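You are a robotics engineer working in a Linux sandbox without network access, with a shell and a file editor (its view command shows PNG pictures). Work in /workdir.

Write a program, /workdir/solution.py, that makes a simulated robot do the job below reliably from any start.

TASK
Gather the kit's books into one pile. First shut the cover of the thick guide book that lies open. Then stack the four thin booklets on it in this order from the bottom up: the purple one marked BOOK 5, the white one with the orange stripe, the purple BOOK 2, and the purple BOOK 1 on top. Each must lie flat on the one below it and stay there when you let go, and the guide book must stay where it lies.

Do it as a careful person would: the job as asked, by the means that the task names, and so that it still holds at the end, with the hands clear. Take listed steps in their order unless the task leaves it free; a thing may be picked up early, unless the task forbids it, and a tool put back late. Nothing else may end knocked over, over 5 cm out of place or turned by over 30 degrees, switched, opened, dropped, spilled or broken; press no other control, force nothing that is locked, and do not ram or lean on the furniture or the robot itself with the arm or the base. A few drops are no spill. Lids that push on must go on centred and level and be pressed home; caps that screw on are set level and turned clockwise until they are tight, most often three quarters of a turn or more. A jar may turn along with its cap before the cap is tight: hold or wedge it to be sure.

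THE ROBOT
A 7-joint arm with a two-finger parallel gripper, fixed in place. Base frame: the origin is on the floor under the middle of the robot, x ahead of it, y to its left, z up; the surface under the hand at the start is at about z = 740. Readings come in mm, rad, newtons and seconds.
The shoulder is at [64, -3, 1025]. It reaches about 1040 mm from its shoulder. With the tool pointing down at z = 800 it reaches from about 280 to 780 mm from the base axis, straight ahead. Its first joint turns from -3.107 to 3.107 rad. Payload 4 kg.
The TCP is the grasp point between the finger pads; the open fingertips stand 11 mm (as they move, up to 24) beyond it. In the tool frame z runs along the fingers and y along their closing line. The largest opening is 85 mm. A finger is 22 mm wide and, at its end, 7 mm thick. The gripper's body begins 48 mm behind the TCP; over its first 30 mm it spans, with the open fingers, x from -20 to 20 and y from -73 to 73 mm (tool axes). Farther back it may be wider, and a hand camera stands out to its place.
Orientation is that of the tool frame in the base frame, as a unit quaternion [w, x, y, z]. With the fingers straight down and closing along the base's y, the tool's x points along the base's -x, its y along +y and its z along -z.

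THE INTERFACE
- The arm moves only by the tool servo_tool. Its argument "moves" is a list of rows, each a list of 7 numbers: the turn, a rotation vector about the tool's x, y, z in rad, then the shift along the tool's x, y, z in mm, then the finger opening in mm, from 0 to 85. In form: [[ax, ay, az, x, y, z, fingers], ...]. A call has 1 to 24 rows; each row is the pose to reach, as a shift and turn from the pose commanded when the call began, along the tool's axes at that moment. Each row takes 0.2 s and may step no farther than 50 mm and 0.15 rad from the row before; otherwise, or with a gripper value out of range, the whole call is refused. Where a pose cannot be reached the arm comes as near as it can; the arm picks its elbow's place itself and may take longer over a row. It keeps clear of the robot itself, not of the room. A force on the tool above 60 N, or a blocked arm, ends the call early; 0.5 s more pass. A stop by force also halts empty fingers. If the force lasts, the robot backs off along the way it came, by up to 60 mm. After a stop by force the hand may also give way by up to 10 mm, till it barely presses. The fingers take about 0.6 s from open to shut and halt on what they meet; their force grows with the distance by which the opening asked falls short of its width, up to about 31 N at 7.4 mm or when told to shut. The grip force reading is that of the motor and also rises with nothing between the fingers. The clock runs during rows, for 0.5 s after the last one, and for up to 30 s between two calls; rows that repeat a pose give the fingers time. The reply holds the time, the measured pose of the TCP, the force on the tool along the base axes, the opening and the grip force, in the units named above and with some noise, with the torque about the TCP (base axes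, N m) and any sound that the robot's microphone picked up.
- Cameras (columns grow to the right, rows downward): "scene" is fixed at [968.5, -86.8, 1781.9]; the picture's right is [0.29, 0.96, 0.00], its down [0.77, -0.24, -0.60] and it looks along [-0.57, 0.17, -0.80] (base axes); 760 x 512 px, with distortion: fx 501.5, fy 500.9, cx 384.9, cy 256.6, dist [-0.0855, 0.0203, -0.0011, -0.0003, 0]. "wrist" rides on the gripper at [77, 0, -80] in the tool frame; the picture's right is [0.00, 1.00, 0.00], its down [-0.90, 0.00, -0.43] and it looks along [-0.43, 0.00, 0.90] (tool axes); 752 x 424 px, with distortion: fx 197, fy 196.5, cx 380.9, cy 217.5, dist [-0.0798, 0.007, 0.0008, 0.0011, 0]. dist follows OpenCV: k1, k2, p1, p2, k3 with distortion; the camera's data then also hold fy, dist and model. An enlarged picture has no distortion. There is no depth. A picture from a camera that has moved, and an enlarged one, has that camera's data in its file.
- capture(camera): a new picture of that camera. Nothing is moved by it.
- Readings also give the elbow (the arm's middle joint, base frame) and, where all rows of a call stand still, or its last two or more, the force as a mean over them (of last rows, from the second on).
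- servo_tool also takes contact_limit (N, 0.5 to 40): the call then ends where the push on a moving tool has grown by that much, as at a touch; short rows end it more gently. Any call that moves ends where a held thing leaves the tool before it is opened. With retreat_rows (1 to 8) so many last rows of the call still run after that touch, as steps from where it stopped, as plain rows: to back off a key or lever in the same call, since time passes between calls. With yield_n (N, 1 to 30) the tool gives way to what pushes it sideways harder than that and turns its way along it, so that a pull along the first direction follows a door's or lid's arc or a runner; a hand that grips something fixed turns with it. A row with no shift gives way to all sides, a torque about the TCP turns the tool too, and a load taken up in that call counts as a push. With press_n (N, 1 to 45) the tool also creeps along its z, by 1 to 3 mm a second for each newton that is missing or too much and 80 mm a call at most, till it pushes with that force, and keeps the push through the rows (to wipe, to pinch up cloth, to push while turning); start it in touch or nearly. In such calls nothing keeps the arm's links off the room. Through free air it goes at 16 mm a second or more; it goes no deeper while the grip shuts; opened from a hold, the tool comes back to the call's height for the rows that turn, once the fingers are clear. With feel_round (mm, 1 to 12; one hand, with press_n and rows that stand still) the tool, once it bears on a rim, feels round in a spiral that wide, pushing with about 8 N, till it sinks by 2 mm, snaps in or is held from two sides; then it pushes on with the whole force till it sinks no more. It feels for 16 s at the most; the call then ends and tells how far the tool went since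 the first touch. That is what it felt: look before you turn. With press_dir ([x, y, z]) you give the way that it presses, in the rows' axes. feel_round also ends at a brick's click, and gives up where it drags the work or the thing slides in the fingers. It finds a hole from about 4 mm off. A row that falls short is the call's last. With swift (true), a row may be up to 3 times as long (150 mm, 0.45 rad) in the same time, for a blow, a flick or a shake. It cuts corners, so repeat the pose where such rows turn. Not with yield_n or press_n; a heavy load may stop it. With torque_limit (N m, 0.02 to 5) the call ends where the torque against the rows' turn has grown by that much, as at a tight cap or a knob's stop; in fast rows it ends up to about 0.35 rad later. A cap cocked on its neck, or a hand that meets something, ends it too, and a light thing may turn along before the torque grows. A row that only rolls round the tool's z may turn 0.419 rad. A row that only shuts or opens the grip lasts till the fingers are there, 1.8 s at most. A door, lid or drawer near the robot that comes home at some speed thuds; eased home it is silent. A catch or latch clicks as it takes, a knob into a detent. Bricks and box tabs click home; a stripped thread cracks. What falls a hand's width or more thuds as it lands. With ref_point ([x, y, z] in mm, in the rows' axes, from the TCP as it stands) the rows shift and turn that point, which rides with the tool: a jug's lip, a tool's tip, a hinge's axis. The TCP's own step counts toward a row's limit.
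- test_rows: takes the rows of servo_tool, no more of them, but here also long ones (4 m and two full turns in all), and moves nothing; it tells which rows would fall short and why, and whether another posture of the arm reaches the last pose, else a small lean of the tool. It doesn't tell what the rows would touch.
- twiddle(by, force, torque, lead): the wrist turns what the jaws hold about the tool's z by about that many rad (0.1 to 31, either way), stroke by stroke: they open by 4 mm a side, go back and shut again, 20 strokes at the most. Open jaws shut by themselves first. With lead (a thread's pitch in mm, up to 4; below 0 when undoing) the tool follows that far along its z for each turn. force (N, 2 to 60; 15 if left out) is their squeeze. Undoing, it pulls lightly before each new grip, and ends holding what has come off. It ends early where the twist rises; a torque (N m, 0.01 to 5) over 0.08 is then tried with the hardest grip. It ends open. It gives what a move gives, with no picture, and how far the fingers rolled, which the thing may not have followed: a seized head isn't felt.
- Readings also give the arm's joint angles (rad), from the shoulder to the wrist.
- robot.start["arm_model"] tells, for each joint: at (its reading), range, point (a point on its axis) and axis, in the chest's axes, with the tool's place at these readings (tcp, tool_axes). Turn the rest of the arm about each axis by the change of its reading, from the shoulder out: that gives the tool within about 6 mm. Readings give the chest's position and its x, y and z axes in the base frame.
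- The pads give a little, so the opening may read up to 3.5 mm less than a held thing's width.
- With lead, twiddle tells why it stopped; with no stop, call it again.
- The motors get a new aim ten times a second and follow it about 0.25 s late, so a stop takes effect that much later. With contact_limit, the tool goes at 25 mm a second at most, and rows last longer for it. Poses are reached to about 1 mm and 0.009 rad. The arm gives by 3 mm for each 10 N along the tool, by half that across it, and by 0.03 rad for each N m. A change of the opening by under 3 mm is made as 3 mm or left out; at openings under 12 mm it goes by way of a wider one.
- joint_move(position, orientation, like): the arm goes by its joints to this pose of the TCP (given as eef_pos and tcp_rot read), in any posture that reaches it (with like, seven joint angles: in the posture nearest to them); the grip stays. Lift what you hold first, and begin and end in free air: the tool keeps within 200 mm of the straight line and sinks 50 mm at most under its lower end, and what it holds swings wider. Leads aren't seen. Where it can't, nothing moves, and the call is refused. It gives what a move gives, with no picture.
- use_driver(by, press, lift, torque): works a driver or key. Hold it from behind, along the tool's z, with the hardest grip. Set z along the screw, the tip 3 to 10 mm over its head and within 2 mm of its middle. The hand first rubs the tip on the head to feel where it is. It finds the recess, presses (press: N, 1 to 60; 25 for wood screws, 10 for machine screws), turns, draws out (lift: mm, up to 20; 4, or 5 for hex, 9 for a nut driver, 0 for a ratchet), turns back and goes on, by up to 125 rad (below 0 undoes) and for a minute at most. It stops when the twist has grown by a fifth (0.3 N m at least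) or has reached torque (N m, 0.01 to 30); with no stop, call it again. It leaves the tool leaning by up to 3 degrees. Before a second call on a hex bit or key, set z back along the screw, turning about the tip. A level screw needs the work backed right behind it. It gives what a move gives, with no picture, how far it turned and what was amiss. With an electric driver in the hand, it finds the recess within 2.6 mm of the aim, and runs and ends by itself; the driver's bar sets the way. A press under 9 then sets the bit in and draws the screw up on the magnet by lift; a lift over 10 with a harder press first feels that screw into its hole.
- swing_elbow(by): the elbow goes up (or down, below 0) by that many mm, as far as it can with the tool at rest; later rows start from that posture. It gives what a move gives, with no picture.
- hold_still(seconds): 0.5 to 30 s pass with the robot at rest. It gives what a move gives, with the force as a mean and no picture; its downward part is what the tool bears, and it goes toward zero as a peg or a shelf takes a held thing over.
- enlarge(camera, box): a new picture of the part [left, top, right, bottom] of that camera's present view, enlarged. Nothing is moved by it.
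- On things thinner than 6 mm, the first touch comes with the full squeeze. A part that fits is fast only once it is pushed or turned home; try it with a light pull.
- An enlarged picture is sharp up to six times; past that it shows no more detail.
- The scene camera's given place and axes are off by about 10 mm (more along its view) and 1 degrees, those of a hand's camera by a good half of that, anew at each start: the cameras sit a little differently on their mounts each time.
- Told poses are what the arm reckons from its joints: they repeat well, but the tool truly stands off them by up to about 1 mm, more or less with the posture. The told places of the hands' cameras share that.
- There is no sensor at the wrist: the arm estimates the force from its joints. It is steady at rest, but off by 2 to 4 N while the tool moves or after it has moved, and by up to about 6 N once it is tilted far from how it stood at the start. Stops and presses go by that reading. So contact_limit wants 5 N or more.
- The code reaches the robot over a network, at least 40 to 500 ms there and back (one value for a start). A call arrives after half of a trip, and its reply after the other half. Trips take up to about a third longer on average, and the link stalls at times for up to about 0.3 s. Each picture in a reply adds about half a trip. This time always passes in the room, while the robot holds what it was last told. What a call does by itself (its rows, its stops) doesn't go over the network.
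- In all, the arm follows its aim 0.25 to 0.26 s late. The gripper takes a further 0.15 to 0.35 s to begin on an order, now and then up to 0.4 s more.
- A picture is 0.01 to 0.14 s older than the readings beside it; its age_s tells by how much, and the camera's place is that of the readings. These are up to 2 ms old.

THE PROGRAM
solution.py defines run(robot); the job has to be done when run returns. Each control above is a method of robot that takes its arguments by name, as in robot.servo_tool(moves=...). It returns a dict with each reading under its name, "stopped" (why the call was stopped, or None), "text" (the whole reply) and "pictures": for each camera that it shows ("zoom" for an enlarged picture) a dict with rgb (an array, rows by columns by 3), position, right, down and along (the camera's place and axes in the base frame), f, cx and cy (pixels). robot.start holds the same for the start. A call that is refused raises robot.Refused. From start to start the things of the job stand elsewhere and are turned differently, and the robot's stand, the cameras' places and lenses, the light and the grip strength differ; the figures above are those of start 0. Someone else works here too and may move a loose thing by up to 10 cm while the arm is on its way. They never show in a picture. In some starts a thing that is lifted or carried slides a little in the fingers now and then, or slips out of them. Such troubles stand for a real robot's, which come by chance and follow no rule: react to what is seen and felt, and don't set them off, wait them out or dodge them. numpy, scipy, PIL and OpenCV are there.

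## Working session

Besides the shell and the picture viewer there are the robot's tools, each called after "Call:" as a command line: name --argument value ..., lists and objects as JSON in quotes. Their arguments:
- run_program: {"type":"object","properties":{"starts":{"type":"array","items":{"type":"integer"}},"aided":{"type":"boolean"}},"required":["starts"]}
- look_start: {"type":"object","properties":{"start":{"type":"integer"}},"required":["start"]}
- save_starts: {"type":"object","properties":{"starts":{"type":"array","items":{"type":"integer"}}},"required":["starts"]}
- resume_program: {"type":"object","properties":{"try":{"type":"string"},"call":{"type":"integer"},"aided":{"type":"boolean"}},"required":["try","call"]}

Start 0 reads:
time: 0.0
eef_pos: [299.4, 349.1, 1104.7]
tcp_rot: [0.0, 0.0, 1.0, 0.0]
wrist_force: [0.0, 0.0, 0.0]
wrist_torque: [0.0, 0.0, 0.0]
width: 85.2
grip_force: 0.0
joint angles: [0.977, 0.262, 0.014, 1.363, -0.003, 1.515, 2.178]
elbow: [124.8, 87.0, 1431.2]
chest position: [0.1, 0.0, 1024.9]
chest axes: [[1.0, -0.0002, 0.0], [0.0002, 1.0, 0.0], [0.0, 0.0, 1.0]]
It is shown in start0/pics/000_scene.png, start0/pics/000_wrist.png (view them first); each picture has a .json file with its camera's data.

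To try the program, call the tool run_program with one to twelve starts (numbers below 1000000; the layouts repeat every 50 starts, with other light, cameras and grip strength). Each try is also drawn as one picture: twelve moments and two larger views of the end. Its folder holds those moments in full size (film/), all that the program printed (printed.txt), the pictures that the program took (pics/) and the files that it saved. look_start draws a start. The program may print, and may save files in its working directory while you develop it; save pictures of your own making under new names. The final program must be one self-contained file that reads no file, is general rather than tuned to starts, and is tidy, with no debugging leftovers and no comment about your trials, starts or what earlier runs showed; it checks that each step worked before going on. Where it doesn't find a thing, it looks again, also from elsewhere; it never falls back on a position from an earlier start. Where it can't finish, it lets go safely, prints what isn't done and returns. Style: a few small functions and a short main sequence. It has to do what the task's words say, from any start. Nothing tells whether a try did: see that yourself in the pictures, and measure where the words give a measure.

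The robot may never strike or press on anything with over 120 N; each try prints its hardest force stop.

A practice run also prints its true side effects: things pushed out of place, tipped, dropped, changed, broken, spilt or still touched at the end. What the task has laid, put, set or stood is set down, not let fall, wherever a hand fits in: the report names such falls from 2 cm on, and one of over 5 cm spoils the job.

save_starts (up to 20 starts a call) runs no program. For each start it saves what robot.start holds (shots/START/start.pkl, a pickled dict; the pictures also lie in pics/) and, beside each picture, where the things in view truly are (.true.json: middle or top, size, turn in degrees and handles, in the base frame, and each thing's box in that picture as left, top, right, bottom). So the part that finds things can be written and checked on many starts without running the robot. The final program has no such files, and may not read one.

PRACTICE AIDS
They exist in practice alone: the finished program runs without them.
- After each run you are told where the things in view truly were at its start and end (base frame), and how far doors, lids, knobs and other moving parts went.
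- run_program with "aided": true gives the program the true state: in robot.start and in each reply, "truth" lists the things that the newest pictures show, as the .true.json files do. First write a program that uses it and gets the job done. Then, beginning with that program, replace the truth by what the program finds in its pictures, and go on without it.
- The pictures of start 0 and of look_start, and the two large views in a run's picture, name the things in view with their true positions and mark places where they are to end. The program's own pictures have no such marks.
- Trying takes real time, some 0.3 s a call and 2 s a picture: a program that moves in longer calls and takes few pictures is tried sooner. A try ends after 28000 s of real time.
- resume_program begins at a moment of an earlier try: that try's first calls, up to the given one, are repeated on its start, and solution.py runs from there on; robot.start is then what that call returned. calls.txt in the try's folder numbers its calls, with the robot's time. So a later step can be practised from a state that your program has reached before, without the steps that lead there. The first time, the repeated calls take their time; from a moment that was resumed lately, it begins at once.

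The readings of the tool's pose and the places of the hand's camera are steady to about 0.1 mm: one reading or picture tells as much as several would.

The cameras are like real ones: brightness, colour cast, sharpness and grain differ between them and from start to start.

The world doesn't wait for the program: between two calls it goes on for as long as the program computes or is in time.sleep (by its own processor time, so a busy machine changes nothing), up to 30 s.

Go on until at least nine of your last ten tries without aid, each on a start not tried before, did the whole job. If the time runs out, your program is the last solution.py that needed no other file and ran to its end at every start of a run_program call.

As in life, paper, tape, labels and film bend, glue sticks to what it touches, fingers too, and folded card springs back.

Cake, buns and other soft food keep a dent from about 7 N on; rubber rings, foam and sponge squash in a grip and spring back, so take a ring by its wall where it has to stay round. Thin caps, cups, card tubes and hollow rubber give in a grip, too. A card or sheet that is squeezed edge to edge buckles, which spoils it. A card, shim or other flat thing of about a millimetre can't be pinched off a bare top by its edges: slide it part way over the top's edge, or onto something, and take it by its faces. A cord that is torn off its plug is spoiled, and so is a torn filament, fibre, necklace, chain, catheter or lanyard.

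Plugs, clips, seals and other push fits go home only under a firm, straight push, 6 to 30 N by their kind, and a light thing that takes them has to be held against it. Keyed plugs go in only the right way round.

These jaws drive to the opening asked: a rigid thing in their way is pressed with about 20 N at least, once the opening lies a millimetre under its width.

```bash
cd /workdir; ls -laR . | head -50; cat start0/pics/*.json; nproc; free -g; python3 -V; pip list 2>/dev/null
```

```text
.:
total 16
drwxr-xr-x  4 agent agent 4096 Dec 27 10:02 .
drwxr-xr-x 22 root  root  4096 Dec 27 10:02 ..
drwxr-xr-x  2 agent agent 4096 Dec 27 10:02 pics
drwxr-xr-x  3 agent agent 4096 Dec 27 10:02 start0

./pics:
total 8
drwxr-xr-x 2 agent agent 4096 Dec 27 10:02 .
drwxr-xr-x 4 agent agent 4096 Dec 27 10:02 ..

./start0:
total 12
drwxr-xr-x 3 agent agent 4096 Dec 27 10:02 .
drwxr-xr-x 4 agent agent 4096 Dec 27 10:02 ..
drwxr-xr-x 2 agent agent 4096 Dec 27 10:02 pics

./start0/pics:
total 1020
drwxr-xr-x 2 agent agent   4096 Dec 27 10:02 .
drwxr-xr-x 3 agent agent   4096 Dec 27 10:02 ..
-rw-r--r-- 1 agent agent    272 Jan  1  1970 000_scene.json
-rw-r--r-- 1 agent agent 577055 Jan  1  1970 000_scene.png
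-rw-r--r-- 1 agent agent    272 Jan  1  1970 000_wrist.json
-rw-r--r-- 1 agent agent 446848 Jan  1  1970 000_wrist.png
{"position": [968.5, -86.8, 1781.9], "right": [0.2931, 0.9561, 0.0], "down": [0.767, -0.2351, -0.597], "along": [-0.5708, 0.175, -0.8022], "f": 501.5, "cx": 384.9, "cy": 256.6, "fy": 500.9, "dist": [-0.0855, 0.0203, -0.0011, -0.0003, 0], "model": "radial", "age_s": 0.035}{"position": [222.0, 349.1, 1185.2], "right": [0.0019, 1.0, -0.0006], "down": [0.9024, -0.0015, 0.4309], "along": [0.4309, -0.0013, -0.9024], "f": 197.0, "cx": 380.9, "cy": 217.5, "fy": 196.5, "dist": [-0.0798, 0.007, 0.0008, 0.0011, 0], "model": "radial", "age_s": 0.026}2
               total        used        free      shared  buff/cache   available
Mem:               3           0           3           0           0           3
Swap:              0           0           0
Python 3.13.15
```

View /workdir/start0/pics/000_scene.png

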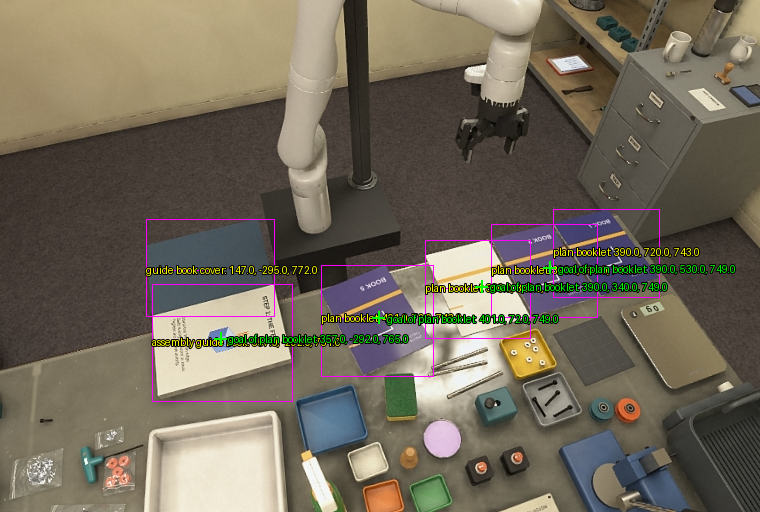

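View /workdir/start0/pics/000_wrist.png

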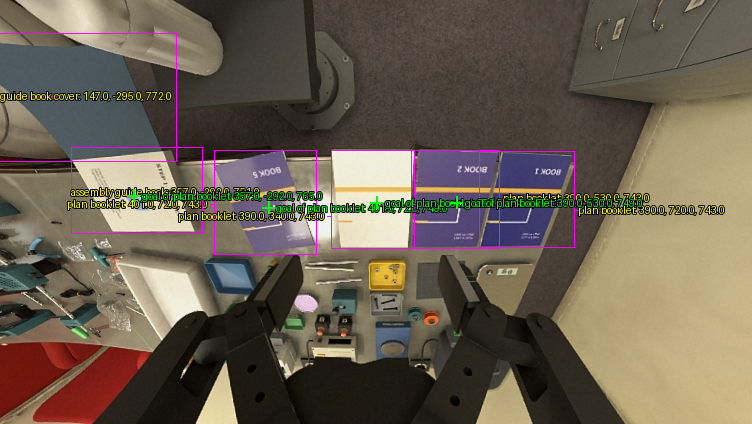

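Call:
save_starts --starts '[0,1,2,3,4,5,6,7,8,9,10,11,12,13,14,15,16,17,18,19]'

```text
shots/0: start.pkl, pics/000_scene.true.json, pics/000_wrist.true.json
shots/1: start.pkl, pics/000_scene.true.json, pics/000_wrist.true.json
shots/2: start.pkl, pics/000_scene.true.json, pics/000_wrist.true.json
shots/3: start.pkl, pics/000_scene.true.json, pics/000_wrist.true.json
shots/4: start.pkl, pics/000_scene.true.json, pics/000_wrist.true.json
shots/5: start.pkl, pics/000_scene.true.json, pics/000_wrist.true.json
shots/6: start.pkl, pics/000_scene.true.json, pics/000_wrist.true.json
shots/7: start.pkl, pics/000_scene.true.json, pics/000_wrist.true.json
shots/8: start.pkl, pics/000_scene.true.json, pics/000_wrist.true.json
shots/9: start.pkl, pics/000_scene.true.json, pics/000_wrist.true.json
shots/10: start.pkl, pics/000_scene.true.json, pics/000_wrist.true.json
shots/11: start.pkl, pics/000_scene.true.json, pics/000_wrist.true.json
shots/12: start.pkl, pics/000_scene.true.json, pics/000_wrist.true.json
shots/13: start.pkl, pics/000_scene.true.json, pics/000_wrist.true.json
shots/14: start.pkl, pics/000_scene.true.json, pics/000_wrist.true.json
shots/15: start.pkl, pics/000_scene.true.json, pics/000_wrist.true.json
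shots/16: start.pkl, pics/000_scene.true.json, pics/000_wrist.true.json
shots/17: start.pkl, pics/000_scene.true.json, pics/000_wrist.true.json
shots/18: start.pkl, pics/000_scene.true.json, pics/000_wrist.true.json
shots/19: start.pkl, pics/000_scene.true.json, pics/000_wrist.true.json
```

```bash
cd /workdir; ls -R shots | head -30; cat shots/0/pics/*.true.json; python3 -c "
import numpy, scipy, cv2, PIL
print(numpy.__version__, scipy.__version__, cv2.__version__, PIL.__version__)
import pickle
d=pickle.load(open('shots/0/start.pkl','rb'))
for k,v in d.items():
    if k=='pictures':
        for c,p in v.items(): print(c,{a:(b if a!='rgb' else b.shape) for a,b in p.items()})
    else: print(k,v)
"
```

```text
shots:
0
1
10
11
12
13
14
15
16
17
18
19
2
3
4
5
6
7
8
9

shots/0:
pics
start.pkl

shots/0/pics:
000_scene.json
000_scene.png
000_scene.true.json
{"time_s": 0.0, "things": [{"name": "guide book cover", "centre": [147.0, -295.0, 772.0], "handles": [[45.0, -296.0, 782.0]], "moves": "turns", "axis": [0.01, -1.0, 0.0], "pivot": [252.0, -294.0, 763.0], "now": 175.0, "shut_open": [0.0, 175.0], "box": [146, 219, 274, 316]}, {"name": "plan booklet", "centre": [401.0, 72.0, 743.0], "size": [180.0, 250.0, 6.0], "yaw": -81.0, "tilt": 0, "foot_top_z": [740.0, 746.0], "box": [321, 265, 433, 376]}, {"name": "assembly guide book", "centre": [357.0, -292.0, 751.0], "size": [210.0, 297.0, 22.0], "yaw": 1.0, "tilt": 0, "foot_top_z": [740.0, 762.0], "box": [152, 284, 292, 401]}, {"name": "plan booklet", "centre": [390.0, 340.0, 743.0], "size": [180.0, 250.0, 6.0], "yaw": -90.0, "tilt": 0, "foot_top_z": [740.0, 746.0], "box": [425, 240, 530, 338]}, {"name": "plan booklet", "centre": [390.0, 530.0, 743.0], "size": [180.0, 250.0, 6.0], "yaw": -90.0, "tilt": 0, "foot_top_z": [740.0, 746.0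], "box": [491, 224, 597, 317]}, {"name": "plan booklet", "centre": [390.0, 720.0, 743.0], "size": [180.0, 250.0, 6.0], "yaw": -90.0, "tilt": 0, "foot_top_z": [740.0, 746.0], "box": [553, 209, 659, 297]}]}{"time_s": 0.0, "things": [{"name": "guide book cover", "centre": [147.0, -295.0, 772.0], "handles": [[45.0, -296.0, 782.0]], "moves": "turns", "axis": [0.01, -1.0, 0.0], "pivot": [252.0, -294.0, 763.0], "now": 175.0, "shut_open": [0.0, 175.0], "box": [-30, 33, 176, 161]}, {"name": "plan booklet", "centre": [401.0, 72.0, 743.0], "size": [180.0, 250.0, 6.0], "yaw": -81.0, "tilt": 0, "foot_top_z": [740.0, 746.0], "box": [214, 150, 316, 254]}, {"name": "assembly guide book", "centre": [357.0, -292.0, 751.0], "size": [210.0, 297.0, 22.0], "yaw": 1.0, "tilt": 0, "foot_top_z": [740.0, 762.0], "box": [71, 147, 202, 233]}, {"name": "plan booklet", "centre": [390.0, 340.0, 743.0], "size": [180.0, 250.0, 6.0], "yaw": -90.0, "tilt": 0, "foot_top_z": [740.0, 746.0], "box": [331, 150, 414, 248]}, {"name": "plan booklet", "centre": [390.0, 530.0, 743.0], "size": [180.0, 250.0, 6.0], "yaw": -90.0, "tilt": 0, "foot_top_z": [740.0, 746.0], "box": [411, 150, 499, 248]}, {"name": "plan booklet", "centre": [390.0, 720.0, 743.0], "size": [180.0, 250.0, 6.0], "yaw": -90.0, "tilt": 0, "foot_top_z": [740.0, 746.0], "box": [479, 151, 574, 247]}]}2.3.5 1.16.1 4.12.0 12.3.0
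stopped None
text time: 0.0
eef_pos: [299.4, 349.1, 1104.7]
tcp_rot: [0.0, 0.0, 1.0, 0.0]
wrist_force: [0.0, 0.0, 0.0]
wrist_torque: [0.0, 0.0, 0.0]
width: 85.2
grip_force: 0.0
joint angles: [0.977, 0.262, 0.014, 1.363, -0.003, 1.515, 2.178]
elbow: [124.8, 87.0, 1431.2]
chest position: [0.1, 0.0, 1024.9]
chest axes: [[1.0, -0.0002, 0.0], [0.0002, 1.0, 0.0], [0.0, 0.0, 1.0]]
time 0.0
eef_pos [299.4, 349.1, 1104.7]
tcp_rot [0.0, 0.0, 1.0, 0.0]
wrist_force [0.0, 0.0, 0.0]
wrist_torque [0.0, 0.0, 0.0]
width 85.2
grip_force 0.0
joint angles [0.977, 0.262, 0.014, 1.363, -0.003, 1.515, 2.178]
elbow [124.8, 87.0, 1431.2]
chest position [0.1, 0.0, 1024.9]
chest axes [[1.0, -0.0002, 0.0], [0.0002, 1.0, 0.0], [0.0, 0.0, 1.0]]
scene {'position': array([ 968.5,  -86.8, 1781.9]), 'right': array([0.2931, 0.9561, 0.    ]), 'down': array([ 0.767 , -0.2351, -0.597 ]), 'along': array([-0.5708,  0.175 , -0.8022]), 'f': 501.5, 'cx': 384.9, 'cy': 256.6, 'fy': 500.9, 'dist': array([-0.0855,  0.0203, -0.0011, -0.0003,  0.    ]), 'model': 'radial', 'age_s': 0.035, 'rgb': (512, 760, 3)}
wrist {'position': array([ 222. ,  349.1, 1185.2]), 'right': array([ 1.9e-03,  1.0e+00, -6.0e-04]), 'down': array([ 0.9024, -0.0015,  0.4309]), 'along': array([ 0.4309, -0.0013, -0.9024]), 'f': 197.0, 'cx': 380.9, 'cy': 217.5, 'fy': 196.5, 'dist': array([-0.0798,  0.007 ,  0.0008,  0.0011,  0.    ]), 'model': 'radial', 'age_s': 0.026, 'rgb': (424, 752, 3)}
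arm_model {'at': [0.97686, 0.26197, 0.01414, 1.36345, -0.00419, 1.51547, 2.17817], 'range': [[-3.05433, 3.05433], [-2.19911, 2.19911], [-3.05433, 3.05433], [0.03491, 2.53073], [-3.05433, 3.05433], [-2.04204, 2.04204], [-3.05433, 3.05433]], 'point': [[60.0, 0.0, -128.4], [64.5, -3.0, 0.0], [100.2, 38.6, 203.2], [125.5, 87.3, 406.4], [239.1, 261.8, 395.0], [299.4, 348.7, 389.2], [299.3, 349.0, 221.8]], 'axis': [[0.0, 0.0, 1.0], [-0.8287, 0.5597, 0.0], [-0.1449, -0.2146, -0.9659], [-0.8209, 0.571, -0.0037], [-0.5703, -0.8196, 0.0545], [-0.8208, 0.5712, 0.0005], [0.0, -0.0009, 1.0]], 'slides': [False, False, False, False, False, False, False], 'tcp': [299.3, 349.1, 79.7], 'tool_axes': [[-1.0, 0.0005, 0.0], [0.0005, 1.0, 0.0009], [0.0, 0.0009, -1.0]]}
```

Call:
save_starts --starts '[20,21,22,23,24,25,26,27,28,29,30,31,32,33,34]'

```text
shots/20: start.pkl, pics/000_scene.true.json, pics/000_wrist.true.json
shots/21: start.pkl, pics/000_scene.true.json, pics/000_wrist.true.json
shots/22: start.pkl, pics/000_scene.true.json, pics/000_wrist.true.json
shots/23: start.pkl, pics/000_scene.true.json, pics/000_wrist.true.json
shots/24: start.pkl, pics/000_scene.true.json, pics/000_wrist.true.json
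shots/25: start.pkl, pics/000_scene.true.json, pics/000_wrist.true.json
shots/26: start.pkl, pics/000_scene.true.json, pics/000_wrist.true.json
shots/27: start.pkl, pics/000_scene.true.json, pics/000_wrist.true.json
shots/28: start.pkl, pics/000_scene.true.json, pics/000_wrist.true.json
shots/29: start.pkl, pics/000_scene.true.json, pics/000_wrist.true.json
shots/30: start.pkl, pics/000_scene.true.json, pics/000_wrist.true.json
shots/31: start.pkl, pics/000_scene.true.json, pics/000_wrist.true.json
shots/32: start.pkl, pics/000_scene.true.json, pics/000_wrist.true.json
shots/33: start.pkl, pics/000_scene.true.json, pics/000_wrist.true.json
shots/34: start.pkl, pics/000_scene.true.json, pics/000_wrist.true.json
```

```bash
cd /workdir; cat > summ.py <<'E'
import json,pickle,sys,glob,os
for s in sorted(int(x) for x in os.listdir('shots')):
    d=pickle.load(open(f'shots/{s}/start.pkl','rb'))
    th={}
    for c in ('scene','wrist'):
        for t in json.load(open(f'shots/{s}/pics/000_{c}.true.json'))['things']:
            th[(t['name'],tuple(t['centre']))]=t
    print(s,'eef',d['eef_pos'],d['tcp_rot'],'chest',d['chest position'], 'cam',d['pictures']['scene']['position'])
    for t in th.values():
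        if 'pivot' in t: print('    cover',t['centre'],t['pivot'],t['axis'],t['now'],t['handles'])
        else: print('   ',t['name'][:8],t['centre'],t['size'],t['yaw'],t['tilt'])
E
python3 summ.py | head -150
```

```text
0 eef [299.4, 349.1, 1104.7] [0.0, 0.0, 1.0, 0.0] chest [0.1, 0.0, 1024.9] cam [ 968.5  -86.8 1781.9]
    cover [147.0, -295.0, 772.0] [252.0, -294.0, 763.0] [0.01, -1.0, 0.0] 175.0 [[45.0, -296.0, 782.0]]
    plan boo [401.0, 72.0, 743.0] [180.0, 250.0, 6.0] -81.0 0
    assembly [357.0, -292.0, 751.0] [210.0, 297.0, 22.0] 1.0 0
    plan boo [390.0, 340.0, 743.0] [180.0, 250.0, 6.0] -90.0 0
    plan boo [390.0, 530.0, 743.0] [180.0, 250.0, 6.0] -90.0 0
    plan boo [390.0, 720.0, 743.0] [180.0, 250.0, 6.0] -90.0 0
1 eef [352.1, -131.2, 1201.6] [-0.001, 0.0, 1.0, 0.001] chest [0.0, -0.0, 1024.8] cam [ 934.5 -693.5 1667.4]
    cover [450.0, -480.0, 772.0] [450.0, -375.0, 763.0] [1.0, 0.0, 0.0] 175.0 [[450.0, -582.0, 782.0]]
    plan boo [439.0, -29.0, 743.0] [180.0, 250.0, 6.0] -88.0 0
    assembly [450.0, -270.0, 751.0] [210.0, 297.0, 22.0] 90.0 0
    plan boo [443.0, 264.0, 743.0] [180.0, 250.0, 6.0] -98.0 0
    plan boo [440.0, 480.0, 743.0] [180.0, 250.0, 6.0] -90.0 0
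    plan boo [440.0, 670.0, 743.0] [180.0, 250.0, 6.0] -90.0 0
2 eef [270.6, 261.5, 1167.6] [0.0, 0.0, 1.0, 0.0] chest [-0.0, -0.1, 1024.8] cam [1002.3  326.5 1852. ]
    cover [256.0, -237.0, 772.0] [361.0, -240.0, 763.0] [-0.02, -1.0, 0.0] 175.0 [[154.0, -235.0, 782.0]]
    plan boo [468.0, 61.0, 743.0] [180.0, 250.0, 6.0] 179.0 0
    assembly [466.0, -242.0, 751.0] [210.0, 297.0, 22.0] -1.0 0
    plan boo [490.0, 340.0, 743.0] [180.0, 250.0, 6.0] -90.0 0
    plan boo [490.0, 530.0, 743.0] [180.0, 250.0, 6.0] -90.0 0
    plan boo [490.0, 720.0, 743.0] [180.0, 250.0, 6.0] -90.0 0
3 eef [348.6, 141.4, 1147.8] [0.0, 0.001, 1.0, -0.001] chest [-0.1, 0.1, 1024.6] cam [1111.5  237.6 1886.3]
    cover [450.0, -480.0, 772.0] [450.0, -375.0, 763.0] [1.0, 0.0, 0.0] 175.0 [[450.0, -582.0, 782.0]]
    plan boo [469.0, 0.0, 743.0] [180.0, 250.0, 6.0] -165.0 0
    assembly [450.0, -270.0, 751.0] [210.0, 297.0, 22.0] 90.0 0
    plan boo [440.0, 290.0, 743.0] [180.0, 250.0, 6.0] -90.0 0
    plan boo [440.0, 480.0, 743.0] [180.0, 250.0, 6.0] -90.0 0
    plan boo [440.0, 670.0, 743.0] [180.0, 250.0, 6.0] -90.0 0
4 eef [346.4, -147.2, 1166.1] [0.0, 0.0, 1.0, 0.0] chest [0.0, -0.0, 1024.9] cam [ 918.7 -530.9 1861.9]
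    cover [500.0, -530.0, 772.0] [500.0, -425.0, 763.0] [1.0, 0.0, 0.0] 175.0 [[500.0, -632.0, 782.0]]
    plan boo [490.0, -60.0, 743.0] [180.0, 250.0, 6.0] -90.0 0
    assembly [500.0, -320.0, 751.0] [210.0, 297.0, 22.0] 90.0 0
    plan boo [487.0, 202.0, 743.0] [180.0, 250.0, 6.0] -93.0 0
    plan boo [477.0, 414.0, 743.0] [180.0, 250.0, 6.0] -91.0 0
    plan boo [490.0, 620.0, 743.0] [180.0, 250.0, 6.0] -90.0 0
5 eef [417.5, -77.3, 1082.1] [-0.001, 0.0, 1.0, -0.001] chest [-0.2, -0.0, 1024.8] cam [1344.3 -239.  1575.3]
    cover [450.0, -480.0, 772.0] [450.0, -375.0, 763.0] [1.0, 0.0, 0.0] 175.0 [[450.0, -582.0, 782.0]]
    plan boo [440.0, -10.0, 743.0] [180.0, 250.0, 6.0] -90.0 0
    assembly [450.0, -270.0, 751.0] [210.0, 297.0, 22.0] 90.0 0
    plan boo [469.0, 245.0, 743.0] [180.0, 250.0, 6.0] 2.0 0
    plan boo [440.0, 480.0, 743.0] [180.0, 250.0, 6.0] -90.0 0
    plan boo [440.0, 670.0, 743.0] [180.0, 250.0, 6.0] -90.0 0Traceback (most recent call last):
  File "/workdir/summ.py", line 11, in <module>
    else: print('   ',t['name'][:8],t['centre'],t['size'],t['yaw'],t['tilt'])
                                                ~^^^^^^^^
KeyError: 'size'
```

Call:
save_starts --starts '[35,36,37,38,39]'

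```text
shots/35: start.pkl, pics/000_scene.true.json, pics/000_wrist.true.json
shots/36: start.pkl, pics/000_scene.true.json, pics/000_wrist.true.json
shots/37: start.pkl, pics/000_scene.true.json, pics/000_wrist.true.json
shots/38: start.pkl, pics/000_scene.true.json, pics/000_wrist.true.json
shots/39: start.pkl, pics/000_scene.true.json, pics/000_wrist.true.json
```

```bash
cd /workdir; cat > summ.py <<'E'
import json,pickle,sys,glob,os
for s in sorted(int(x) for x in os.listdir('shots')):
    d=pickle.load(open(f'shots/{s}/start.pkl','rb'))
    th={}
    for c in ('scene','wrist'):
        for t in json.load(open(f'shots/{s}/pics/000_{c}.true.json'))['things']:
            th[(t['name'],tuple(t['centre']))]=t
    o=f"{s} eef {[int(x) for x in d['eef_pos']]} cz {d['chest position'][2]:.0f} cam {d['pictures']['scene']['position'].astype(int)}\n  "
    for t in sorted(th.values(),key=lambda t:t['centre'][1]):
        c=t['centre']
        if 'pivot' in t: o+=f" cov{t['now']:.0f}({c[0]:.0f},{c[1]:.0f},{c[2]:.0f})"
        elif 'size' in t: o+=f" {t['name'][:1]}({c[0]:.0f},{c[1]:.0f},{c[2]:.0f}|{t['yaw']:.0f})"+('' if t['size'] in ([180,250,6],[210,297,22]) else str(t['size']))
        else: o+=str(t)
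    print(o)
E
python3 summ.py
```

```text
0 eef [299, 349, 1104] cz 1025 cam [ 968  -86 1781]
   cov175(147,-295,772) a(357,-292,751|1) p(401,72,743|-81) p(390,340,743|-90) p(390,530,743|-90) p(390,720,743|-90)
1 eef [352, -131, 1201] cz 1025 cam [ 934 -693 1667]
   cov175(450,-480,772) a(450,-270,751|90) p(439,-29,743|-88) p(443,264,743|-98) p(440,480,743|-90) p(440,670,743|-90)
2 eef [270, 261, 1167] cz 1025 cam [1002  326 1852]
   a(466,-242,751|-1) cov175(256,-237,772) p(468,61,743|179) p(490,340,743|-90) p(490,530,743|-90) p(490,720,743|-90)
3 eef [348, 141, 1147] cz 1025 cam [1111  237 1886]
   cov175(450,-480,772) a(450,-270,751|90) p(469,0,743|-165) p(440,290,743|-90) p(440,480,743|-90) p(440,670,743|-90)
4 eef [346, -147, 1166] cz 1025 cam [ 918 -530 1861]
   cov175(500,-530,772) a(500,-320,751|90) p(490,-60,743|-90) p(487,202,743|-93) p(477,414,743|-91) p(490,620,743|-90)
5 eef [417, -77, 1082] cz 1025 cam [1344 -239 1575]
   cov175(450,-480,772) a(450,-270,751|90) cov-0(800,-190,920) f(670,-140,754|-90)[130.0, 120.0, 28.0] p(440,-10,743|-90){'name': 'sponge', 'centre': [665.0, 15.0, 756.0], 'corners': [[716.0, 33.0, 743.0], [629.0, 55.0, 743.0], [614.0, -3.0, 743.0], [701.0, -25.0, 757.0]], 'top_z': 772.0, 'box': [397, 244, 433, 285]} p(469,245,743|2) p(440,480,743|-90) p(440,670,743|-90)
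6 eef [418, -184, 1161] cz 1025 cam [ 762 -596 1858]
   cov175(450,-480,772) a(450,-270,751|90) p(440,-10,743|-90) p(451,257,743|95) p(440,480,743|-90) p(440,670,743|-90)
7 eef [355, 124, 1153] cz 1025 cam [1219  125 1655]
   cov175(277,-320,772) a(482,-276,751|12) p(494,33,743|-180) p(490,290,743|-90) p(490,480,743|-90) p(490,670,743|-90)
8 eef [291, 238, 1190] cz 1025 cam [1214  604 1678]
   cov175(500,-480,772) a(500,-270,751|90) p(509,25,743|19) p(490,290,743|-90) p(490,480,743|-90) p(490,670,743|-90)
9 eef [298, -228, 1184] cz 1025 cam [1238 -210 1774]
   cov175(500,-530,772) a(500,-320,751|90) p(478,-14,743|179) p(490,240,743|-90) p(490,430,743|-90) p(490,620,743|-90)
10 eef [376, 12, 1184] cz 1025 cam [ 711 -551 1893]
   cov175(400,-480,772) a(400,-270,751|90) p(390,-10,743|-90) p(401,242,743|90) p(390,480,743|-90) p(390,670,743|-90)
11 eef [391, -241, 1153] cz 1025 cam [ 899 -334 1942]
   cov175(450,-430,772) a(450,-220,751|90) p(437,15,743|-82) p(441,260,743|101) p(440,530,743|-90) p(440,720,743|-90)
12 eef [376, 263, 1172] cz 1025 cam [ 757  454 1944]
   cov175(197,-397,772) a(405,-367,751|8) p(371,-51,743|-171) p(394,198,743|88) p(390,430,743|-90) p(390,620,743|-90)
13 eef [333, -262, 1191] cz 1025 cam [ 797  459 1942]
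   a(377,-327,751|-1) cov175(167,-324,772) p(398,-34,743|-103) p(390,290,743|-90) p(390,480,743|-90) p(375,713,743|-88)
14 eef [376, 4, 1174] cz 1025 cam [ 974 -614 1755]
   cov175(500,-480,772) a(500,-270,751|90) p(529,1,743|-178) p(490,290,743|-90) p(490,480,743|-90) p(490,670,743|-90)
15 eef [414, -199, 1154] cz 1025 cam [1113 -466 1716]
   cov175(450,-480,772) a(450,-270,751|90) p(426,8,743|90) p(440,290,743|-90) p(440,480,743|-90) p(440,670,743|-90)
16 eef [311, -210, 1189] cz 1025 cam [ 835  934 1699]
   cov175(450,-430,772) a(450,-220,751|90) p(440,40,743|-90) p(481,296,743|176) p(440,530,743|-90) p(440,720,743|-90)
17 eef [415, -255, 1082] cz 1025 cam [ 803  796 1775]
   cov175(400,-480,772) a(400,-270,751|90) cov-0(750,-190,920) f(620,-140,754|-90)[130.0, 120.0, 28.0] p(399,5,743|-166) p(390,290,743|-90) p(390,480,743|-90) p(390,670,743|-90)
18 eef [446, 108, 1113] cz 1025 cam [ 923 -435 1850]
   cov175(400,-530,772) a(400,-320,751|90) p(390,-60,743|-90){'name': 'sponge', 'centre': [615.0, -35.0, 756.0], 'corners': [[666.0, -17.0, 743.0], [579.0, 5.0, 743.0], [564.0, -53.0, 743.0], [651.0, -75.0, 757.0]], 'top_z': 772.0, 'box': [308, 207, 340, 248]} s(587,111,745|162)[10.0, 10.0, 140.0] s(566,125,745|-55)[10.0, 10.0, 140.0] c(700,128,798|-90)[21.0, 21.0, 22.0] s(635,133,745|-5)[10.0, 10.0, 140.0] r(700,150,762|-90)[70.0, 60.0, 45.0] p(354,181,743|7) l(591,248,747|-76)[15.0, 13.0, 6.0] y(605,275,751|-90)[100.0, 100.0, 22.0] l(583,287,747|-36)[15.0, 13.0, 6.0] l(577,305,747|-53)[15.0, 13.0, 6.0] p(390,430,743|-90) p(411,637,743|86)
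19 eef [375, 31, 1149] cz 1025 cam [1165  283 1734]
   a(476,-354,751|-4) cov175(267,-341,772) p(501,-42,743|88) p(497,273,743|-85) p(490,480,743|-90) p(490,670,743|-90)
20 eef [345, 283, 1081] cz 1025 cam [1199   62 1825]
   cov175(450,-480,772) a(450,-270,751|90) p(461,16,743|-180) s(616,175,745|-55)[10.0, 10.0, 140.0] p(440,290,743|-90) l(641,298,747|-76)[15.0, 13.0, 6.0] l(633,337,747|-36)[15.0, 13.0, 6.0] l(627,355,747|-52)[15.0, 13.0, 6.0] p(440,480,743|-90) p(440,670,743|-90)
21 eef [354, -126, 1206] cz 1025 cam [ 826 -710 1698]
   cov175(400,-480,772) a(400,-270,751|90) p(396,-38,743|-99) p(390,290,743|-90) p(390,480,743|-90) p(390,670,743|-90)
22 eef [405, 124, 1134] cz 1025 cam [ 911  533 1911]
   cov175(500,-530,772) a(500,-320,751|90) p(496,-88,743|-98) p(490,240,743|-90) p(490,430,743|-90) p(490,620,743|-90)
23 eef [247, 283, 1199] cz 1025 cam [ 539 -769 1745]
   cov175(450,-430,772) a(450,-220,751|90) p(440,40,743|-90) p(451,280,743|-84) p(440,530,743|-90) p(440,720,743|-90)
24 eef [392, 239, 1170] cz 1025 cam [ 949  271 1909]
   cov175(243,-357,772) a(452,-342,751|4) p(474,-38,743|3) p(440,290,743|-90) p(440,480,743|-90) p(440,670,743|-90)
25 eef [359, 112, 1187] cz 1025 cam [ 858 -583 1798]
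   cov175(400,-430,772) a(400,-220,751|90) p(389,100,743|-86) p(390,340,743|-90) p(390,530,743|-90) p(390,720,743|-90)
26 eef [272, -260, 1203] cz 1025 cam [ 936  873 1633]
   cov175(450,-480,772) a(450,-270,751|90) p(440,-10,743|-90) p(440,228,743|78) p(440,480,743|-90) p(440,670,743|-90)
27 eef [376, 11, 1137] cz 1025 cam [ 973  735 1692]
   cov175(202,-223,772) a(412,-217,751|2) p(390,40,743|-90) p(397,284,743|-87) p(390,530,743|-90) p(393,753,743|96)
28 eef [375, 20, 1149] cz 1025 cam [1082  820 1609]
   cov175(500,-480,772) a(500,-270,751|90) p(528,16,743|-13) p(490,290,743|-90) p(490,480,743|-90) p(490,670,743|-90)
29 eef [308, -214, 1195] cz 1025 cam [ 621 -918 1768]
   a(490,-565,751|-12) cov175(285,-522,772) p(490,-260,743|-90) p(484,-12,743|-173) p(490,230,743|-90) p(490,420,743|-90)
30 eef [371, -63, 1172] cz 1025 cam [1030  253 1881]
   cov175(400,-530,772) a(400,-320,751|90) p(416,-55,743|13) p(390,240,743|-90) p(390,430,743|-90) p(390,620,743|-90)
31 eef [419, -197, 1120] cz 1025 cam [1138   97 1706]
   a(433,-283,751|-12) cov175(228,-241,772) cov-0(800,-190,920) p(445,21,743|-79) p(448,269,743|88) p(440,480,743|-90) p(440,670,743|-90)
32 eef [452, -86, 1134] cz 1025 cam [ 749 1030 1545]
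   cov175(450,-480,772) a(450,-270,751|90) cov-0(800,-190,920) f(670,-140,754|-90)[130.0, 120.0, 28.0] p(457,-22,743|85){'name': 'sponge', 'centre': [665.0, 15.0, 756.0], 'corners': [[716.0, 33.0, 743.0], [629.0, 55.0, 743.0], [614.0, -3.0, 743.0], [701.0, -25.0, 757.0]], 'top_z': 772.0, 'box': [400, 220, 434, 257]} p(440,290,743|-90) p(440,480,743|-90) p(440,670,743|-90)
33 eef [367, -275, 1164] cz 1025 cam [1062 -174 1904]
   cov175(450,-480,772) a(450,-270,751|90) p(471,7,743|-165) p(440,290,743|-90) p(440,480,743|-90) p(440,670,743|-90)
34 eef [370, 68, 1170] cz 1025 cam [ 935 -534 1769]
   cov175(400,-430,772) a(400,-220,751|90) p(390,40,743|-90) p(374,289,743|3) p(390,530,743|-90) p(390,720,743|-90)
35 eef [359, 112, 1155] cz 1025 cam [1175  444 1714]
   cov175(400,-480,772) a(400,-270,751|90) p(398,39,743|79) p(390,290,743|-90) p(390,480,743|-90) p(390,670,743|-90)
36 eef [402, 190, 1198] cz 1025 cam [1035 -302 1843]
   cov175(400,-480,772) a(400,-270,751|90) p(386,2,743|73) p(390,290,743|-90) p(390,480,743|-90) p(390,670,743|-90)
37 eef [372, -52, 1185] cz 1025 cam [ 506  777 1897]
   cov175(400,-480,772) a(400,-270,751|90) p(388,11,743|-166) p(390,290,743|-90) p(390,480,743|-90) p(390,670,743|-90)
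38 eef [356, 121, 1158] cz 1025 cam [1079 -221 1867]
   cov175(450,-530,772) a(450,-320,751|90) p(440,-60,743|-90) p(434,212,743|84) p(440,430,743|-90) p(440,620,743|-90)
39 eef [422, -180, 1137] cz 1025 cam [ 666 -402 1820]
   cov175(209,-222,772) a(419,-220,751|1) cov-0(750,-140,920) f(620,-90,754|-90)[130.0, 120.0, 28.0] p(398,131,743|96) p(390,340,743|-90) p(390,530,743|-90) p(390,720,743|-90)
```

```bash
cd /workdir; mkdir -p my; cat > mont.py <<'E'
import pickle,sys,numpy as np,cv2
cam=sys.argv[1]; out=sys.argv[2]; ss=[int(x) for x in sys.argv[3:]]
ims=[]
for s in ss:
    d=pickle.load(open(f'shots/{s}/start.pkl','rb'))
    im=np.ascontiguousarray(d['pictures'][cam]['rgb'][:,:,::-1])
    im=cv2.resize(im,(760,512 if cam=='scene' else 424))
    cv2.putText(im,str(s),(5,25),0,0.9,(0,255,255),2)
    ims.append(im)
while len(ims)%2: ims.append(ims[0]*0)
cv2.imwrite(out,np.vstack([np.hstack(ims[i:i+2]) for i in range(0,len(ims),2)]))
E
python3 mont.py scene my/m1.png 1 2 3 5 7 12; python3 mont.py wrist my/m2.png 1 2 3 5 7 12;  python3 mont.py scene my/m3.png 16 18 23 27 29 32
```

```text
(no output)
```

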